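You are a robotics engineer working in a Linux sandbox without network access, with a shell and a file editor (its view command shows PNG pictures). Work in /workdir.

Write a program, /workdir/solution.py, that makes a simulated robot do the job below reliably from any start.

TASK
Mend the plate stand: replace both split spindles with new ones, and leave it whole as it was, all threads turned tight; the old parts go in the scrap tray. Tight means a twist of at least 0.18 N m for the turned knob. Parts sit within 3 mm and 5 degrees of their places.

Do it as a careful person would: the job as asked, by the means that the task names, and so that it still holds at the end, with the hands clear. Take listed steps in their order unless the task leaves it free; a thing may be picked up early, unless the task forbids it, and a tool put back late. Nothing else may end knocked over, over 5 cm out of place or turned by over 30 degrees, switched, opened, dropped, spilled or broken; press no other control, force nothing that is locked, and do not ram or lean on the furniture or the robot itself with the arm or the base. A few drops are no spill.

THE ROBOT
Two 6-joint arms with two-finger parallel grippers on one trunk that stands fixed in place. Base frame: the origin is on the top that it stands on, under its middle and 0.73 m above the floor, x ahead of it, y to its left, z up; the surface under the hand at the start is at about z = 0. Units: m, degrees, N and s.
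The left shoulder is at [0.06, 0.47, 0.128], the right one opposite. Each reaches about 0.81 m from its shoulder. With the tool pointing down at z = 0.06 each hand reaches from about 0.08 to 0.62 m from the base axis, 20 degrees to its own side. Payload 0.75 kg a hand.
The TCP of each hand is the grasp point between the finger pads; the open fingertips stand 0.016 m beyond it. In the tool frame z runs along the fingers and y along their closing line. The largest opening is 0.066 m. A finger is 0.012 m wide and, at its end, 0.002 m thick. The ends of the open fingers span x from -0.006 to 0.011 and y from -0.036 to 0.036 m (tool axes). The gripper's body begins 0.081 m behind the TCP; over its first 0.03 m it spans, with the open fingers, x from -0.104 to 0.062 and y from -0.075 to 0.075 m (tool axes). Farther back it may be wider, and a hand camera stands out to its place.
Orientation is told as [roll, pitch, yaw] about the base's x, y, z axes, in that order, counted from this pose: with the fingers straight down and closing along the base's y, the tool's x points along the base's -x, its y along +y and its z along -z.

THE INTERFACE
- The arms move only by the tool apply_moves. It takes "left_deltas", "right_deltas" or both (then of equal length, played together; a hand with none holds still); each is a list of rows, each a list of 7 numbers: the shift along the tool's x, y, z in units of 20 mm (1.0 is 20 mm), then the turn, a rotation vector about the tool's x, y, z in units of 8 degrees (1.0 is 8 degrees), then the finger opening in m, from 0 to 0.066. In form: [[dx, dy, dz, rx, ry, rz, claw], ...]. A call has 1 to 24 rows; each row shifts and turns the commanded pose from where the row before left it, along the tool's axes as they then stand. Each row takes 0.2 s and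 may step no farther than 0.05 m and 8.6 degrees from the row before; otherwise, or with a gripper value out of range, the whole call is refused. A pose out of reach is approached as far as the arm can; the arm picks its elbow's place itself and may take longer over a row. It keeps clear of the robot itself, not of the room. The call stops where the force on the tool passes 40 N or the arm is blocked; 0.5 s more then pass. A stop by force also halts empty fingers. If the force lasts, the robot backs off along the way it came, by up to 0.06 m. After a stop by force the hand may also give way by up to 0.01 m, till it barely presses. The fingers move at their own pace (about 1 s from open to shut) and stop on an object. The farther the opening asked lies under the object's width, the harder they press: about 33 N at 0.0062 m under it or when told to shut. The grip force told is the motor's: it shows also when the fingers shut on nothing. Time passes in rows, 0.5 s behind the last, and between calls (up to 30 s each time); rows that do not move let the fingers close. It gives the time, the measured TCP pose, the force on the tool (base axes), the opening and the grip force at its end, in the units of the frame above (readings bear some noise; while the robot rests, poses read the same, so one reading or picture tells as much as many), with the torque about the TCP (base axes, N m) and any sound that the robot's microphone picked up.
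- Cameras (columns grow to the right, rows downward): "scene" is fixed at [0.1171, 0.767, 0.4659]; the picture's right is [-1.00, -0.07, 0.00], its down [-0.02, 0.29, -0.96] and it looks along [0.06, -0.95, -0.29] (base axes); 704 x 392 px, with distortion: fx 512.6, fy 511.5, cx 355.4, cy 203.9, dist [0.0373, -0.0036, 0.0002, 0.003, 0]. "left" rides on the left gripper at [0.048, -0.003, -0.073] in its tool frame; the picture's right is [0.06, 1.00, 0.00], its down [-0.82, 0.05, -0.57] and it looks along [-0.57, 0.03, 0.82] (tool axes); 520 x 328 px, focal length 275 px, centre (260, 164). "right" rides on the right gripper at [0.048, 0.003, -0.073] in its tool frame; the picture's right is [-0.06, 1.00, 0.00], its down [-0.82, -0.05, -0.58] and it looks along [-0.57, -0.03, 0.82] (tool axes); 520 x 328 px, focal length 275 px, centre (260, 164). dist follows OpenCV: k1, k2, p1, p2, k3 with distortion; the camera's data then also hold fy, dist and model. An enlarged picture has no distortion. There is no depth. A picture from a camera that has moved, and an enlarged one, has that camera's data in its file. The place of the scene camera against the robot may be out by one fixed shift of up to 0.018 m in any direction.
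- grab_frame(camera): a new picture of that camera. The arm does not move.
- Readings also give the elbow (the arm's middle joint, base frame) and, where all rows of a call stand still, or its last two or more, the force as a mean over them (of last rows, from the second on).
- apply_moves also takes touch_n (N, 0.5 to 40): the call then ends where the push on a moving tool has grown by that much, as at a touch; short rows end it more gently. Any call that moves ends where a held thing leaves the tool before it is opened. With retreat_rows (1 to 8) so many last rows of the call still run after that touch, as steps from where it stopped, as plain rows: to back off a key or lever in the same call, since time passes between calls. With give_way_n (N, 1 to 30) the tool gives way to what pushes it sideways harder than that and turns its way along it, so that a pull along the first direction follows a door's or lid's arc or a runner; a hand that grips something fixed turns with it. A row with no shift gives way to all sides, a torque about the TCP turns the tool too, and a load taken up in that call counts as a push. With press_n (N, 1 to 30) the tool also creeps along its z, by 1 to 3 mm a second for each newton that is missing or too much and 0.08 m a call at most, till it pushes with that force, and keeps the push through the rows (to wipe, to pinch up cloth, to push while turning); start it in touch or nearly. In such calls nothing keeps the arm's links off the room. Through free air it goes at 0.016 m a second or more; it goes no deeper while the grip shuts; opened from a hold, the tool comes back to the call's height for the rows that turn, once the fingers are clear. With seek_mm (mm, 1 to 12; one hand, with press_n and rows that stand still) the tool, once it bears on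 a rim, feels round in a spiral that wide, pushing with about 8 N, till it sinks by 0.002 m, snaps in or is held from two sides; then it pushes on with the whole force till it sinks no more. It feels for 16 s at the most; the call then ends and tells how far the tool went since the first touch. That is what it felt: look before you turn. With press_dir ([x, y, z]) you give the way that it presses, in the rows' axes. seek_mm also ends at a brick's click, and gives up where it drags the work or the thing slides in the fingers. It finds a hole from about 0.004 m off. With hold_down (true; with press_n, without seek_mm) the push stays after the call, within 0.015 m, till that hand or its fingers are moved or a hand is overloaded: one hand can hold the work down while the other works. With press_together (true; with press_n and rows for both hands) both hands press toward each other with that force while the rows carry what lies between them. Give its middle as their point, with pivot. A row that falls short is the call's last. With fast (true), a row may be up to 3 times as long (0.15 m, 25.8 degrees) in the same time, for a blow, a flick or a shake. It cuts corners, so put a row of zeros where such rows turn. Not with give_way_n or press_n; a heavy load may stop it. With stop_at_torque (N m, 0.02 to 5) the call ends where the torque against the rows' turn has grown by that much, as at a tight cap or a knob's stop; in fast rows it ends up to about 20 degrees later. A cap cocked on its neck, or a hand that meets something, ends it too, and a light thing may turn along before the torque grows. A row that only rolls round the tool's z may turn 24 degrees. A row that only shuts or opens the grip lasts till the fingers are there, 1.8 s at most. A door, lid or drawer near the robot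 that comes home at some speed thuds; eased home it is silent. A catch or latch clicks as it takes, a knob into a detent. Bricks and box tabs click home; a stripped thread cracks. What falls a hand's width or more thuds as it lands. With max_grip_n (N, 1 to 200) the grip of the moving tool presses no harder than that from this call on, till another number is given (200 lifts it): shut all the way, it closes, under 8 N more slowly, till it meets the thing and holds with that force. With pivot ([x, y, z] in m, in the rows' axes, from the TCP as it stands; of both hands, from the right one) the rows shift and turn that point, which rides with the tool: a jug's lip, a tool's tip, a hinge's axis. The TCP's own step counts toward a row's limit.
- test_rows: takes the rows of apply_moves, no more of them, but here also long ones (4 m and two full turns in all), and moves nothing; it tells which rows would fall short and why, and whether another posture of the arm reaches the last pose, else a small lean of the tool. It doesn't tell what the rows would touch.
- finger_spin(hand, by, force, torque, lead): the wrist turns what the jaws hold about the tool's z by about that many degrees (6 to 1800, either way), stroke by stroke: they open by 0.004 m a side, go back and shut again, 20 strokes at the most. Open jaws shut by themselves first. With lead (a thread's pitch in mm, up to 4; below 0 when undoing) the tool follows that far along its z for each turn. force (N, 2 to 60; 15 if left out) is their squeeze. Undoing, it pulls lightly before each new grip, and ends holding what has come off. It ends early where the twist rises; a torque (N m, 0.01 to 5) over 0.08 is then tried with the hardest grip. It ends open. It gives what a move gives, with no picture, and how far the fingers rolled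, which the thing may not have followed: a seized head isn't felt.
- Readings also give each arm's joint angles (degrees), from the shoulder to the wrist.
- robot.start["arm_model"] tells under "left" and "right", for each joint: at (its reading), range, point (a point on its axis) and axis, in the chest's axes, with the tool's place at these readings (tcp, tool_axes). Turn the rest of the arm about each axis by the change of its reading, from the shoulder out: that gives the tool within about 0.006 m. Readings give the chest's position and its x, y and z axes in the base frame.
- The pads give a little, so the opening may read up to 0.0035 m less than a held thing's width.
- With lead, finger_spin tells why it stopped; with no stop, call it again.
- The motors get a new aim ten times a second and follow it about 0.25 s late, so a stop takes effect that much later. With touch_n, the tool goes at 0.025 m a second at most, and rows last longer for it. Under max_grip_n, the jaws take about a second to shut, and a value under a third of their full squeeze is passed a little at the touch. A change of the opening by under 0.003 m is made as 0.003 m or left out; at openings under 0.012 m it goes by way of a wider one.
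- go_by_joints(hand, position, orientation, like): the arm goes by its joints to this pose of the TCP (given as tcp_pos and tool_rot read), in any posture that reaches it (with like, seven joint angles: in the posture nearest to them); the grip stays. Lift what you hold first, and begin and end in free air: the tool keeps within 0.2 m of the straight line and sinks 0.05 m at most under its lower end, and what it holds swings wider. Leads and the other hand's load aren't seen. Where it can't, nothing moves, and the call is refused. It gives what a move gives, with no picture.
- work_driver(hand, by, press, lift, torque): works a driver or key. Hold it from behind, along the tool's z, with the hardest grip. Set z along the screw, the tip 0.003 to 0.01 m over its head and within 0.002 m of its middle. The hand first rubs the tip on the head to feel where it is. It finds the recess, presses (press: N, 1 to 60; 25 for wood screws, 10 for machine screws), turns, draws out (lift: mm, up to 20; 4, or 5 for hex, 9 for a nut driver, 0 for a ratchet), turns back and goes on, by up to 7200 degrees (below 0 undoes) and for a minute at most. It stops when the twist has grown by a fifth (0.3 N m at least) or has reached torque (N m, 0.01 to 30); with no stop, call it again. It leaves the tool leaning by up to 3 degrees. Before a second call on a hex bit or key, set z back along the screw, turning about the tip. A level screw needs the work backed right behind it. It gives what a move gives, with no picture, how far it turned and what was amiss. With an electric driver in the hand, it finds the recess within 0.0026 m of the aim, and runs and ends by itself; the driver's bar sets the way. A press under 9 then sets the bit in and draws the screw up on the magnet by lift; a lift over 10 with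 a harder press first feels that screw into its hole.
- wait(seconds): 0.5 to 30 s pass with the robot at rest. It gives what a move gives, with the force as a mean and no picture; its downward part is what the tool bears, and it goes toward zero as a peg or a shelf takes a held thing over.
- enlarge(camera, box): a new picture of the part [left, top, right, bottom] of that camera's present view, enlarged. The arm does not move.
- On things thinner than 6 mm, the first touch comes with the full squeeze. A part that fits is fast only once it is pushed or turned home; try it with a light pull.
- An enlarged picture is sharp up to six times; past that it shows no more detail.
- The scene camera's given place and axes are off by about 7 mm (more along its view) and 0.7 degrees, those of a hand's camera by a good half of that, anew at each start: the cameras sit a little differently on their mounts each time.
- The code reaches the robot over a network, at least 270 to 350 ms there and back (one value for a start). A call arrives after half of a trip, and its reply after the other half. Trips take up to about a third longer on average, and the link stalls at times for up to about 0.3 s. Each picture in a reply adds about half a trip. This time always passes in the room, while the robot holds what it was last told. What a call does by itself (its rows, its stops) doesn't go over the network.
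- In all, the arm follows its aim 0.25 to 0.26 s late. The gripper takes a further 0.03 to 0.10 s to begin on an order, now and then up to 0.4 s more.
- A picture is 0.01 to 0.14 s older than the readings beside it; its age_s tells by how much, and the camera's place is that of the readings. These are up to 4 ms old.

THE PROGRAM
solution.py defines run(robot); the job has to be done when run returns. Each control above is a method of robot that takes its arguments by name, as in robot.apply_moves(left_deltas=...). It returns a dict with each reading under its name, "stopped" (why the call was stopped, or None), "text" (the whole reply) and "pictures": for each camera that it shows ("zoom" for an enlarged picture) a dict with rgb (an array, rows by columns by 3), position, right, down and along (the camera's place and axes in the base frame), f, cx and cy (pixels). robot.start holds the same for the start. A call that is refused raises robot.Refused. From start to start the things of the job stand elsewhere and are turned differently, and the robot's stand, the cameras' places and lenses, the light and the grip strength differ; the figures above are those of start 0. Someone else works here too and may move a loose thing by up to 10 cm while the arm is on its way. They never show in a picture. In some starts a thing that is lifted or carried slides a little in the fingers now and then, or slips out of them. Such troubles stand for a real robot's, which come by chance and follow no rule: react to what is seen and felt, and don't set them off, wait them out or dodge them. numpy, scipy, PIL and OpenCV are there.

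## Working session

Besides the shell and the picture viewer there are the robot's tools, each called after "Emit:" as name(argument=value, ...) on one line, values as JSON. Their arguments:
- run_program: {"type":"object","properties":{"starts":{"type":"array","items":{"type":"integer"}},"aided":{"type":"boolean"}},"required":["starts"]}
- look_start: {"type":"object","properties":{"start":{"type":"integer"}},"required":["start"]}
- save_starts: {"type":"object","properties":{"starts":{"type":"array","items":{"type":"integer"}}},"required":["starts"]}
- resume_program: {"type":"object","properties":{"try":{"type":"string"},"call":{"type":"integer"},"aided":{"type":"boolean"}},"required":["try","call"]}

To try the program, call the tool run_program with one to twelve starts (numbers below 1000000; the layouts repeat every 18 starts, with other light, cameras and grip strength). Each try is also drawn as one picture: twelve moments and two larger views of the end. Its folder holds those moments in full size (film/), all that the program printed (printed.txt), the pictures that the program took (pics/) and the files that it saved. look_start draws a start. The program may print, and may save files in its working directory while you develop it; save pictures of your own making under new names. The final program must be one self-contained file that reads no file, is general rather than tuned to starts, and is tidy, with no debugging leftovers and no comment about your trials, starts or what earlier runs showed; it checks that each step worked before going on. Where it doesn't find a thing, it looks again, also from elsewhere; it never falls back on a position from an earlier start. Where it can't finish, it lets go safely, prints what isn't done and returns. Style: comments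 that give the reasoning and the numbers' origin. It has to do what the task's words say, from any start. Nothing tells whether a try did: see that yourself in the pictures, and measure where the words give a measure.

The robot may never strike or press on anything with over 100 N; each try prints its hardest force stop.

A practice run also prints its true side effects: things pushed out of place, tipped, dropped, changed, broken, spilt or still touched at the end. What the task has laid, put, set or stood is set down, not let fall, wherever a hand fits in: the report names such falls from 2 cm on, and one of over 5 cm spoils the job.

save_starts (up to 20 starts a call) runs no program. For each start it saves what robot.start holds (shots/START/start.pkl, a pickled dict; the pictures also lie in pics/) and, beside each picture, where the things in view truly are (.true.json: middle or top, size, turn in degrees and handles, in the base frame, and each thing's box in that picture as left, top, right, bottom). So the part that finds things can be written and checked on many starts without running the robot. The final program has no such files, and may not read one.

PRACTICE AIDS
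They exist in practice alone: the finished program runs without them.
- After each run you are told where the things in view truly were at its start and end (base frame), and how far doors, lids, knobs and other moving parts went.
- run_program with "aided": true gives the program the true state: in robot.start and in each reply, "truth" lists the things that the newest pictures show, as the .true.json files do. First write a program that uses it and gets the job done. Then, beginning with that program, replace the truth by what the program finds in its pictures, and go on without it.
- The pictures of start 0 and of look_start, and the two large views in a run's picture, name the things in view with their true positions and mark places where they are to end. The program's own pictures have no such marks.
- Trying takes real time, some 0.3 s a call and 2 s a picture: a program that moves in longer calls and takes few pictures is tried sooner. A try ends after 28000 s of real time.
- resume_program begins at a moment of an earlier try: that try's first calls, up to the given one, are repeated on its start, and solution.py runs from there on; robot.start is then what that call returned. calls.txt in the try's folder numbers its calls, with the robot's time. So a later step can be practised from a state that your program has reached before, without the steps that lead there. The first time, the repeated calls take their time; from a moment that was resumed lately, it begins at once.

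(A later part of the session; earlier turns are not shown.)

```bash
cd /workdir; ls runs; cat runs/005*/printed.txt | cut -c1-260
```

```text
002_start1
003_start0
004_start0
005_start0
005_start13
005_start2
005_start6
   2.4 L left cmd [0.28 0.44 0.3 ] [0. 0. 0.] at [0.2805, 0.4398, 0.299] [-0.5, 0.3, 0.3] F [4.9, -0.8, 4.6] [0.06, 0.11, 0.07] gap 0.066 0.0  
   5.1 L right cmd [ 0.28 -0.44  0.3 ] [0. 0. 0.] at [0.28, -0.4402, 0.2989] [0.8, 0.5, -0.1] F [4.4, 1.2, 4.3] [-0.02, 0.12, -0.1] gap 0.066 0.1  
   8.9 L left cmd [0.2329 0.0961 0.3298] [  8.8 -18.5 -61.6] at [0.2316, 0.1005, 0.3271] [8.7, -17.9, -61.0] F [-2.6, 7.3, -6.4] [-0.02, 0.07, 0.11] gap 0.066 0.2  
  11.4 L left cmd [0.2197 0.0036 0.2956] [-20.4 -20.5 -25. ] at [0.2214, 0.0065, 0.301] [-20.4, -21.3, -24.9] F [1.3, -0.9, 3.2] [0.08, -0.07, -0.06] gap 0.066 0.2  
  14.4 L left cmd [ 0.2647 -0.024   0.2514] [ 24.5 -14.2 -86. ] at [0.2659, -0.0216, 0.2501] [24.1, -14.0, -85.2] F [-1.6, 8.0, -2.5] [0.05, 0.12, 0.04] gap 0.066 0.1  
  19.0 L left cmd [0.2874 0.028  0.3138] [  0.4  14.9 163.9] at [0.2851, 0.0278, 0.3144] [0.4, 14.6, 164.2] F [-5.8, 13.5, -9.8] [-0.05, 0.02, 0.05] gap 0.066 0.0  
  24.6 L left cmd [0.2394 0.1526 0.3303] [ -5.3 -20.1 -32.8] at [0.2412, 0.151, 0.33] [-5.2, -19.8, -32.9] F [4.0, -7.1, 5.1] [-0.05, 0.04, -0.05] gap 0.066 0.0  
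  27.3 L left cmd [0.2637 0.0284 0.2911] [ 17.5 -14.2 -78.3] at [0.2642, 0.0305, 0.2896] [17.2, -13.8, -77.5] F [-3.1, 10.9, -7.3] [-0.08, 0.06, 0.03] gap 0.066 0.2  
  29.1 L left cmd [0.2585 0.0279 0.289 ] [ 11.2 -19.9 -85.1] at [0.259, 0.0241, 0.2841] [11.3, -19.1, -84.8] F [3.4, -11.1, 5.6] [0.05, 0.02, 0.12] gap 0.066 0.1  
  31.2 L left cmd [0.2986 0.0864 0.3112] [ -5.5  -9.4 -68.4] at [0.2976, 0.0875, 0.3106] [-5.2, -9.3, -68.6] F [-6.4, 10.1, -8.3] [0.0, -0.06, -0.01] gap 0.066 0.0  
  33.6 L left cmd [0.1784 0.1047 0.2621] [ -5.3 -34.  -38.2] at [0.1942, 0.1, 0.2669] [-4.2, -30.4, -42.8] F [2.8, -7.0, 3.6] [0.11, 0.06, -0.03] gap 0.066 0.0  ["left hand out of reach, approached as far as the arm can: row 5 (row 5: the arm would meet the ro
  35.9 L left cmd [0.2358 0.1197 0.3398] [-15.  -12.6 -22.5] at [0.253, 0.1115, 0.3441] [-13.4, -9.8, -27.1] F [-5.6, 7.0, -7.0] [0.02, -0.06, -0.05] gap 0.066 0.0  
  39.1 L left cmd [0.28 0.44 0.3 ] [0. 0. 0.] at [0.3229, 0.4268, 0.3155] [1.3, 2.1, -4.1] F [5.4, -1.2, 4.8] [-0.08, -0.04, 0.06] gap 0.066 0.0  
  41.8 L right cmd [ 0.2015 -0.0086  0.2695] [ 14.2 -20.1 -62.3] at [0.2168, -0.1003, 0.2753] [9.2, -17.5, -48.1] F [-0.9, -8.9, -5.2] [0.09, 0.09, 0.15] gap 0.066 0.1  ["right hand out of reach, approached as far as the arm can: row 9 (row 9: the arm would me
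  44.2 L right cmd [ 0.2437 -0.0228  0.2767] [ 22.8 -10.8 -28.9] at [0.2621, -0.101, 0.2762] [19.7, -6.3, -16.6] F [3.6, 7.7, 3.6] [-0.14, 0.02, -0.09] gap 0.066 0.1  
  47.2 L right cmd [ 0.2707 -0.1548  0.2692] [  9.8 -12.   31.2] at [0.3139, -0.2272, 0.2674] [13.2, -7.4, 42.5] F [-4.7, -2.0, -3.8] [-0.05, -0.1, -0.13] gap 0.066 0.0  
  51.3 L right cmd [ 0.3482 -0.1591  0.2952] [ -9.6  -3.5 133. ] at [0.3921, -0.2134, 0.2868] [-5.7, -7.9, 144.7] F [-8.6, -5.4, -5.9] [0.11, -0.01, -0.11] gap 0.066 0.2  
  56.0 L right cmd [ 0.2189 -0.0793  0.2792] [ 24.1 -18.7   4.7] at [0.2527, -0.1651, 0.2825] [24.9, -13.5, 17.0] F [5.0, 4.3, 3.3] [-0.04, 0.06, 0.11] gap 0.066 0.1  
  60.0 L right cmd [ 0.3586 -0.2368  0.3257] [ -0.3  -9.2 111.6] at [0.4224, -0.2869, 0.315] [4.9, -12.3, 122.7] F [-10.7, -3.8, -6.8] [0.06, -0.05, -0.08] gap 0.066 0.1  
  63.4 L right cmd [ 0.2371 -0.2637  0.3221] [ 11.3 -19.1  34.2] at [0.3123, -0.3393, 0.3223] [15.3, -14.8, 46.5] F [5.4, 2.3, 4.5] [-0.13, 0.04, 0.13] gap 0.066 0.0  
  65.8 L right cmd [ 0.2818 -0.1156  0.3307] [23.6 -9.5 20. ] at [0.3225, -0.1904, 0.327] [25.6, -4.6, 32.3] F [-4.8, -4.4, -5.2] [-0.16, -0.01, 0.09] gap 0.066 0.0  
  68.4 L right cmd [ 0.1974 -0.031   0.2859] [-18.4 -12.9  49.2] at [0.2189, -0.1217, 0.2973] [-13.6, -10.2, 60.8] F [0.9, -0.5, 1.8] [0.09, 0.05, 0.11] gap 0.066 0.0  
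  70.9 L right cmd [ 0.1791 -0.0791  0.3286] [-22.  -17.7  83.4] at [0.2151, -0.1703, 0.3348] [-16.3, -16.9, 93.8] F [0.6, 5.6, 5.1] [-0.13, 0.03, -0.13] gap 0.066 0.1  
  74.7 L right cmd [ 0.28 -0.44  0.3 ] [0. 0. 0.] at [0.3865, -0.5019, 0.2926] [1.6, 5.6, 13.2] F [-6.6, 0.4, -4.2] [0.09, -0.12, 0.14] gap 0.066 0.1  
   2.2 L left cmd [0.28 0.44 0.3 ] [0. 0. 0.] at [0.2799, 0.4398, 0.2994] [-0.5, 0.3, 0.1] F [4.3, -1.5, 4.7] [0.06, 0.11, 0.11] gap 0.066 0.0  
   5.0 L right cmd [ 0.28 -0.44  0.3 ] [0. 0. 0.] at [0.2802, -0.4407, 0.2991] [0.5, 0.3, -0.2] F [5.3, 0.2, 4.4] [-0.09, 0.13, -0.09] gap 0.066 0.0  
  10.5 L left cmd [0.2249 0.1519 0.2931] [  19.6   -7.9 -136.3] at [0.2241, 0.1558, 0.2907] [19.5, -7.5, -135.7] F [-2.6, 5.0, -4.5] [0.07, 0.05, 0.11] gap 0.066 0.1  
  12.5 L left cmd [0.2489 0.0961 0.3258] [   0.3   -1.5 -138.1] at [0.25, 0.0979, 0.3248] [0.6, -1.2, -137.6] F [-4.0, 8.4, -6.9] [0.05, 0.08, 0.05] gap 0.066 0.0  
  16.4 L left cmd [0.1976 0.1503 0.3119] [-12.2 -12.1 -36.6] at [0.1997, 0.1495, 0.3104] [-11.7, -12.1, -37.0] F [3.8, -5.6, 4.2] [0.06, 0.06, -0.12] gap 0.066 0.1  
  18.2 L left cmd [0.1624 0.1189 0.2825] [ -7.  -15.8 -40.8] at [0.1617, 0.121, 0.2865] [-6.8, -16.2, -41.2] F [0.8, -0.5, 3.0] [0.14, 0.07, -0.11] gap 0.066 0.1  
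  22.7 L left cmd [0.2728 0.0653 0.3217] [   1.7   -4.5 -157.6] at [0.2697, 0.0649, 0.3226] [1.4, -4.5, -157.6] F [-6.4, 9.4, -7.7] [-0.04, -0.01, 0.05] gap 0.066 0.0  
  25.4 L left cmd [0.1464 0.0907 0.2958] [  15.3  -11.  -102.5] at [0.1727, 0.0838, 0.2974] [13.2, -8.1, -113.9] F [2.8, -8.5, 5.3] [0.14, 0.08, -0.1] gap 0.066 0.0  ["left hand out of reach, approached as far as the arm can: row 7 (row 7: the arm would meet t
  28.9 L left cmd [ 0.1425 -0.0144  0.3241] [-19.7  -5.1 -16.2] at [0.1463, -0.0169, 0.3231] [-16.6, -3.4, -28.5] F [-3.7, 11.8, -9.0] [-0.08, -0.1, -0.05] gap 0.066 0.0  
  32.9 L left cmd [0.2083 0.1165 0.3353] [   2.1   -1.5 -116.1] at [0.2373, 0.0918, 0.3356] [-0.8, 0.5, -127.5] F [4.7, -10.8, 8.2] [0.0, 0.0, 0.1] gap 0.066 0.1  
  37.5 L left cmd [0.2138 0.0379 0.3044] [  2.   10.  118.5] at [0.2287, 0.0255, 0.307] [2.1, 6.2, 116.2] F [-3.6, 13.2, -9.0] [-0.06, -0.05, 0.13] gap 0.066 0.1  ['left hand out of reach, approached as far as the arm can: row 16 (row 16: joint 6 at its end (1
  42.2 L left cmd [ 0.2278 -0.0059  0.2848] [   9.5  -17.1 -124. ] at [0.2372, -0.0229, 0.2756] [5.5, -14.9, -126.9] F [6.8, -15.2, 6.3] [0.14, -0.07, -0.07] gap 0.066 0.0  
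  46.8 L left cmd [0.28 0.44 0.3 ] [0. 0. 0.] at [0.313, 0.4213, 0.3175] [2.0, 2.5, -3.9] F [-3.1, -0.1, -4.6] [-0.11, -0.09, -0.12] gap 0.066 0.1  
  51.0 L right cmd [ 0.2606 -0.1156  0.2556] [-14.2 -25.5 136.6] at [0.2598, -0.1207, 0.254] [-13.7, -25.5, 135.8] F [-5.6, -6.1, -3.4] [-0.07, -0.04, -0.09] gap 0.066 0.1  
  53.2 L right cmd [ 0.2058 -0.2224  0.3332] [ -2.1  -8.9 115.9] at [0.2061, -0.2233, 0.3285] [-1.6, -8.8, 115.7] F [0.6, -1.9, -3.7] [0.05, 0.01, 0.08] gap 0.066 0.0  
  56.4 L right cmd [ 0.2064 -0.0742  0.2791] [ 5.7  3.8 52. ] at [0.2079, -0.0782, 0.2788] [5.4, 3.7, 52.0] F [-2.7, -10.1, -6.1] [0.03, -0.08, 0.06] gap 0.066 0.0  
  58.3 L right cmd [ 0.2084 -0.1019  0.3099] [ 0.2  6.2 72.7] at [0.2093, -0.1037, 0.3087] [0.1, 6.4, 71.8] F [-2.6, -7.0, -6.3] [0.15, 0.01, -0.04] gap 0.066 0.2  
  61.8 L right cmd [ 0.1486 -0.0335  0.2821] [ 17.1 -11.4 -91.1] at [0.1842, -0.0716, 0.2967] [-0.7, -8.2, 3.3] F [2.2, 8.2, 5.5] [-0.13, 0.11, 0.1] gap 0.066 0.0  ["right hand out of reach, approached as far as the arm can: row 10 (row 10: the arm would meet 
  66.0 L right cmd [ 0.1672 -0.0827  0.2778] [ 20.6 -15.2  30.8] at [0.2156, -0.0607, 0.2878] [23.5, 3.5, 90.3] F [-5.7, -8.5, -4.9] [-0.05, -0.05, -0.08] gap 0.066 0.1  ['right hand out of reach, approached as far as the arm can: row 13 (row 13: joint 5 at it
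  67.5 L right cmd [ 0.2933 -0.2557  0.3227] [-15.7 -16.2 158.2] at [0.2173, -0.0607, 0.287] [23.6, 3.1, 91.3] F [-4.8, -6.2, -3.4] [-0.07, -0.05, -0.09] gap 0.066 0.0  ['right hand out of reach, approached as far as the arm can: row 1 (row 1: joint 5 at its e
  69.1 L right cmd [ 0.1736 -0.1307  0.28  ] [-3.  10.1 61.3] at [0.218, -0.0597, 0.2845] [23.7, 3.8, 90.6] F [-4.6, -9.1, -6.1] [0.07, -0.05, 0.05] gap 0.066 0.1  ['right hand out of reach, approached as far as the arm can: row 1 (row 1: joint 5 at its end (1
  71.0 L right cmd [ 0.193  -0.043   0.2705] [ -6.   -2.3 -13.1] at [0.2189, -0.0543, 0.2839] [23.2, 6.1, 83.0] F [-7.0, -13.3, -7.8] [0.01, -0.05, 0.05] gap 0.066 0.0  ['right hand out of reach, approached as far as the arm can: row 2 (row 2: joint 5 at its e
  73.5 L right cmd [ 0.1831 -0.0641  0.3422] [-9.5 -7.5 83.5] at [0.2342, -0.0546, 0.3022] [23.0, -14.6, 114.0] F [-3.2, -4.2, -2.8] [-0.14, 0.0, -0.07] gap 0.066 0.1  ['right hand out of reach, approached as far as the arm can: row 6 (row 6: joint 5 at its en
  77.2 L right cmd [ 0.28 -0.44  0.3 ] [0. 0. 0.] at [0.48, -0.3077, 0.1408] [15.3, 29.3, 42.1] F [-15.5, -4.7, -1.8] [0.24, -0.45, 0.07] gap 0.066 0.0  
   2.5 L left cmd [0.28 0.44 0.3 ] [0. 0. 0.] at [0.2814, 0.4404, 0.2988] [-0.6, -0.1, -0.1] F [4.2, -1.8, 4.2] [0.04, 0.02, 0.13] gap 0.0659 0.0  
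   5.1 L right cmd [ 0.28 -0.44  0.3 ] [0. 0. 0.] at [0.2794, -0.4376, 0.2998] [0.8, 0.2, -0.3] F [5.0, 2.3, 4.3] [-0.03, 0.11, -0.08] gap 0.0659 0.1  
   8.6 L left cmd [0.2698 0.1167 0.2929] [-11.7 -10.7 -67.7] at [0.269, 0.1233, 0.292] [-11.9, -10.3, -67.0] F [-5.4, 5.6, -5.6] [0.14, 0.03, 0.09] gap 0.0659 0.2  
  11.5 L left cmd [0.1599 0.0439 0.2549] [-16.2 -14.4  10.5] at [0.1854, 0.0624, 0.2667] [-14.8, -14.5, -7.6] F [-0.3, 2.8, 0.1] [0.02, 0.05, -0.1] gap 0.0659 0.0  ["left hand out of reach, approached as far as the arm can: row 8 (row 8: the arm would meet the
  13.7 L left cmd [0.2312 0.0707 0.262 ] [ -9.9  -1.4 -23.1] at [0.2582, 0.0675, 0.2704] [-8.6, -0.2, -40.3] F [-6.0, 9.7, -6.2] [0.04, -0.03, 0.11] gap 0.0659 0.1  
  16.8 L left cmd [ 0.1492 -0.0016  0.328 ] [-16.   -2.6  50.8] at [0.1819, 0.0311, 0.3198] [-13.1, -3.8, 17.6] F [-2.7, 12.6, -8.4] [-0.09, -0.05, -0.11] gap 0.0659 0.1  ["left hand out of reach, approached as far as the arm can: row 9 (row 9: the arm would m
  20.3 L left cmd [0.1507 0.033  0.3304] [ -1.  -13.7 -37.2] at [0.1995, 0.0528, 0.3199] [0.1, -10.3, -70.4] F [2.0, -8.4, 5.1] [-0.06, -0.07, 0.16] gap 0.0659 0.1  
  22.1 L left cmd [0.152  0.0223 0.2555] [ -5.4 -26.  -52.6] at [0.1969, 0.05, 0.2454] [-5.0, -22.5, -85.8] F [2.8, -8.7, 3.6] [0.05, -0.01, 0.14] gap 0.0659 0.1  
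  27.7 L left cmd [ 0.214  -0.0034  0.2767] [ -3.3   8.7 147.7] at [0.2368, -0.004, 0.2685] [-4.4, 6.1, 115.3] F [-0.4, 0.5, 1.3] [0.06, 0.08, 0.08] gap 0.0659 0.1  
  30.5 L left cmd [0.2668 0.0728 0.2598] [  22.4  -11.7 -174.4] at [0.3206, 0.0305, 0.2546] [19.9, -13.0, 152.9] F [-8.9, 11.6, -5.6] [-0.04, -0.13, -0.04] gap 0.0659 0.1  
  33.0 L left cmd [0.1881 0.0323 0.2751] [   2.3   14.1 -151.3] at [0.233, 0.034, 0.2637] [-0.7, 13.4, 174.7] F [3.3, -13.1, 5.1] [-0.06, 0.01, -0.14] gap 0.0659 0.1  
  35.1 L left cmd [0.3059 0.1961 0.3118] [-13.5 -18.4 -99.7] at [0.3138, 0.0699, 0.2871] [-3.5, -1.1, -163.5] F [-6.7, 9.2, -4.9] [0.01, -0.07, -0.11] gap 0.0659 0.1  ['left hand out of reach, approached as far as the arm can: row 4 (row 4: joint 5 at its end 
  38.9 L left cmd [0.28 0.44 0.3 ] [0. 0. 0.] at [0.5084, 0.2104, 0.3309] [14.5, -12.7, -63.8] F [-11.5, 7.4, -9.6] [-0.04, -0.04, -0.15] gap 0.0659 0.0  
  42.0 L right cmd [ 0.2634 -0.2598  0.346 ] [19.3 -8.9 77. ] at [0.2638, -0.2631, 0.3453] [19.6, -9.1, 76.0] F [-4.4, -2.8, -5.9] [-0.07, -0.05, -0.16] gap 0.0659 0.1  
  47.1 L right cmd [ 0.2264 -0.122   0.2921] [  -7.6    0.6 -130.3] at [0.2266, -0.1241, 0.2944] [-7.8, 1.0, -131.3] F [-1.5, -2.9, -1.6] [-0.11, 0.05, -0.07] gap 0.0659 0.0  
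  52.7 L right cmd [ 0.194  -0.1878  0.2506] [-0.2 -7.4 64.3] at [0.1957, -0.1874, 0.2502] [-0.2, -7.7, 64.5] F [3.2, 5.4, 4.0] [-0.04, -0.02, 0.13] gap 0.0659 0.2  
  57.4 L right cmd [ 0.2677 -0.1141  0.2998] [ -14.9   -2.5 -163.5] at [0.2665, -0.115, 0.3005] [-14.9, -2.6, -163.7] F [-5.1, -5.9, -5.7] [-0.02, -0.04, -0.13] gap 0.0659 0.0  
  61.5 L right cmd [ 0.16   -0.0876  0.2735] [-10.8 -24.4  77.5] at [0.1754, -0.091, 0.2745] [-14.4, -22.4, 95.2] F [3.1, 7.5, 3.6] [-0.14, 0.04, 0.08] gap 0.0659 0.1  ["right hand out of reach, approached as far as the arm can: row 14 (row 14: the arm would m
  65.2 L right cmd [ 0.2739 -0.0688  0.2987] [-22.6  -8.5 169.1] at [0.2764, -0.0439, 0.3071] [-20.7, -5.3, -175.4] F [-6.1, -7.7, -6.8] [-0.02, -0.09, -0.14] gap 0.0659 0.0  
  67.8 L right cmd [ 0.2815 -0.2146  0.3402] [ -0.6 -15.2 115.9] at [0.3242, -0.1774, 0.347] [-1.4, -12.3, 132.6] F [0.5, 1.5, -3.9] [0.12, -0.03, 0.08] gap 0.0659 0.1  
  69.8 L right cmd [ 0.3046 -0.1473  0.2817] [18.9 -6.9 96.6] at [0.3278, -0.1295, 0.3077] [11.6, -7.3, 117.5] F [-9.6, -11.2, -8.8] [0.09, -0.15, 0.01] gap 0.0659 0.0  ['right hand out of reach, approached as far as the arm can: row 4 (row 4: joint 5 at its e
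  74.1 L right cmd [ 0.2426 -0.1467  0.3194] [ -1.2  14.9 -20.4] at [0.2677, -0.1481, 0.3347] [2.2, 8.8, 0.6] F [8.0, 8.0, 6.6] [0.12, 0.01, 0.11] gap 0.0659 0.1  
  76.7 L right cmd [ 0.1412 -0.0529  0.3257] [ -0.1 -13.5  35.9] at [0.1709, -0.11, 0.3316] [0.4, -12.8, 40.4] F [1.7, 8.8, 5.3] [-0.1, 0.11, -0.12] gap 0.0659 0.1  ["right hand out of reach, approached as far as the arm can: row 7 (row 7: the arm would meet t
  80.2 L right cmd [ 0.28 -0.44  0.3 ] [0. 0. 0.] at [0.3426, -0.4843, 0.2991] [1.6, 1.1, 5.2] F [-5.4, 1.5, -6.1] [0.06, -0.11, -0.1] gap 0.0659 0.1  
   2.5 L left cmd [0.28 0.44 0.3 ] [0. 0. 0.] at [0.2795, 0.4402, 0.2992] [-1.0, 0.3, 0.2] F [5.1, -1.6, 4.9] [0.08, 0.09, 0.11] gap 0.066 0.1  
   3.8 L right cmd [ 0.28 -0.44  0.3 ] [0. 0. 0.] at [0.2826, -0.4406, 0.3005] [-0.1, 0.3, 0.2] F [5.6, -0.8, 4.2] [0.06, 0.14, 0.1] gap 0.066 0.1  
   7.8 L left cmd [ 0.1376 -0.0487  0.3145] [-22.4 -10.6  13.7] at [0.1761, 0.0913, 0.3083] [-15.4, -8.5, 9.3] F [-0.3, 8.1, -5.3] [0.12, 0.05, -0.09] gap 0.066 0.0  ["left hand out of reach, approached as far as the arm can: row 10 (row 10: the arm would meet
  12.7 L left cmd [0.3004 0.0696 0.285 ] [   1.7   -7.9 -119.8] at [0.3406, 0.199, 0.2825] [-4.7, -5.3, -121.8] F [-8.8, 6.7, -6.1] [-0.11, 0.0, 0.11] gap 0.066 0.0  
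  17.7 L left cmd [0.1276 0.0916 0.2525] [-20.4 -21.3  13.8] at [0.1758, 0.2325, 0.265] [-13.7, -19.0, 6.0] F [2.5, -4.0, 3.3] [-0.07, 0.04, -0.17] gap 0.066 0.0  ["left hand out of reach, approached as far as the arm can: row 17 (row 17: the arm would meet th
  22.6 L left cmd [ 0.2631 -0.0203  0.2838] [  19.4   -8.1 -120.3] at [0.2964, 0.1075, 0.2753] [12.7, -5.0, -125.2] F [-6.0, 8.0, -5.3] [-0.12, 0.0, 0.11] gap 0.066 0.1  
  25.6 L left cmd [0.271  0.0666 0.3039] [-14.4  -4.4 -66.5] at [0.316, 0.1904, 0.303] [-15.7, 2.6, -72.7] F [-8.0, 7.0, -8.2] [-0.04, -0.13, -0.06] gap 0.066 0.0  
  28.1 L left cmd [0.2162 0.0556 0.2474] [ 11.2 -15.1 -91.3] at [0.2588, 0.1892, 0.2496] [6.8, -9.2, -95.5] F [4.6, -5.6, 3.2] [-0.02, 0.05, 0.13] gap 0.066 0.1  
  30.2 L left cmd [ 0.247  -0.0302  0.2708] [  8.  -14.5 -87.5] at [0.2811, 0.104, 0.2609] [4.5, -8.1, -92.4] F [-4.1, 8.3, -5.5] [-0.01, -0.05, -0.09] gap 0.066 0.0  
  35.3 L left cmd [0.2064 0.0569 0.2775] [ -1.    9.9 122. ] at [0.2543, 0.1788, 0.2781] [0.6, 2.8, 129.0] F [4.4, -8.0, 4.8] [0.01, 0.07, 0.08] gap 0.066 0.1  ['left hand out of reach, approached as far as the arm can: row 18 (row 18: joint 6 at its end (1 is
  39.6 L left cmd [0.2431 0.0337 0.326 ] [   9.2   -2.5 -127.3] at [0.2918, 0.1589, 0.3219] [2.3, -1.1, -121.5] F [-5.7, 8.6, -7.9] [-0.08, -0.03, -0.1] gap 0.066 0.0  
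  44.1 L left cmd [0.1691 0.1131 0.2911] [-28.  -12.9 -10.9] at [0.2122, 0.2328, 0.3023] [-24.1, -7.3, -5.7] F [3.9, -2.9, 5.4] [0.03, 0.04, -0.12] gap 0.066 0.1  
  47.4 L left cmd [0.28 0.44 0.3 ] [0. 0. 0.] at [0.2851, 0.5634, 0.325] [3.7, 5.3, 6.3] F [-4.5, -3.1, -6.9] [-0.04, 0.03, 0.1] gap 0.066 0.0  
  52.6 L right cmd [ 0.3542 -0.1652  0.2802] [-17.1  -9.6 172.4] at [0.3552, -0.1694, 0.2772] [-16.1, -9.7, 171.6] F [-6.8, -5.8, -4.4] [-0.03, -0.08, -0.12] gap 0.066 0.1  
  57.1 L right cmd [ 0.1854 -0.2413  0.2815] [ -7.6 -23.2  54.9] at [0.1868, -0.2412, 0.2795] [-8.5, -23.1, 55.6] F [2.9, 3.7, 3.2] [0.06, 0.02, 0.08] gap 0.066 0.0  
  59.5 L right cmd [ 0.2954 -0.1076  0.275 ] [ 18.7 -13.1  67.4] at [0.2961, -0.1108, 0.2708] [17.7, -12.0, 67.3] F [-5.8, -5.4, -4.6] [-0.08, -0.03, -0.1] gap 0.066 0.1  ['the right upper arm leant on something, up to 9 N']
  62.2 L right cmd [ 0.2944 -0.1702  0.2511] [-10.7 -17.8 113.6] at [0.2955, -0.1682, 0.2456] [-9.6, -16.7, 113.2] F [4.3, 4.9, 4.0] [-0.03, 0.11, -0.06] gap 0.066 0.1  
  65.9 L right cmd [ 0.1626 -0.1324  0.3199] [ 1.4 -9.7 23.9] at [0.1675, -0.136, 0.3126] [0.2, -10.2, 27.1] F [-0.6, -6.6, -5.9] [0.09, 0.01, 0.1] gap 0.066 0.0  ["right hand out of reach, approached as far as the arm can: row 11 (row 11: the arm would meet t
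  71.0 L right cmd [ 0.3384 -0.2106  0.2453] [-22.8 -11.1 168.4] at [0.3462, -0.2042, 0.2408] [-22.0, -10.5, 170.8] F [-6.6, -3.9, -3.4] [0.03, -0.08, -0.08] gap 0.066 0.1  
  73.0 L right cmd [ 0.2751 -0.1119  0.2555] [-22.   -8.9 160.4] at [0.2776, -0.1106, 0.2474] [-21.2, -8.0, 164.0] F [-4.0, -5.6, -2.9] [-0.08, 0.08, 0.1] gap 0.066 0.0  
  75.3 L right cmd [ 0.3315 -0.135   0.2697] [ -4.1 -25.5 133.9] at [0.3351, -0.1294, 0.2633] [-3.9, -24.0, 137.3] F [-7.3, -6.1, -3.8] [0.0, -0.1, 0.09] gap 0.066 0.0  
  77.5 L right cmd [ 0.3161 -0.0253  0.2586] [ -7.7  -8.4 159.3] at [0.3144, -0.019, 0.2511] [-6.6, -7.8, 161.7] F [-8.0, -11.2, -6.3] [0.03, 0.03, -0.07] gap 0.066 0.1  
  79.9 L right cmd [ 0.264  -0.1472  0.2907] [ -0.2  11.7 147.3] at [0.273, -0.1404, 0.282] [0.5, 12.5, 150.5] F [5.0, 8.0, 3.5] [0.09, 0.02, 0.14] gap 0.066 0.0  
  85.1 L right cmd [ 0.28 -0.44  0.3 ] [0. 0. 0.] at [0.302, -0.4346, 0.2991] [-0.2, -0.6, 3.3] F [2.1, 0.3, 1.4] [-0.07, -0.1, 0.06] gap 0.066 0.0  
```

```bash
cd /workdir; cat > dev/viz.py <<'E'
import numpy as np, cv2, pickle, glob
def load(run):
    return pickle.load(open(glob.glob(f'/workdir/runs/{run}/data.pkl')[0],'rb'))
def sheet(ims,path,cols=3,scale=1.0):
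    ims=[cv2.resize(i,None,fx=scale,fy=scale,interpolation=cv2.INTER_CUBIC if scale>1 else cv2.INTER_AREA) if scale!=1 else i for i in ims]
    h=max(i.shape[0] for i in ims); w=max(i.shape[1] for i in ims); rows=-(-len(ims)//cols)
    W=np.zeros((rows*h,cols*w,3),np.uint8)
    for k,i in enumerate(ims):
        if i.ndim==2: i=np.dstack([i]*3)
        W[k//cols*h:k//cols*h+i.shape[0],k%cols*w:k%cols*w+i.shape[1]]=i
    cv2.imwrite(path,W[...,::-1])
E
cd dev; python3 -c "
from viz import *
ims=[load(f'005_start{s}')['pics'][1]['rgb'] for s in(0,2,6,13)]
sheet(ims,'/tmp/a.png',2,1.4)
d=load('005_start0')
sheet([p['rgb'] for p in d['pics'][2:]][:16],'/tmp/b.png',4)
"
```

```text
(no output)
```

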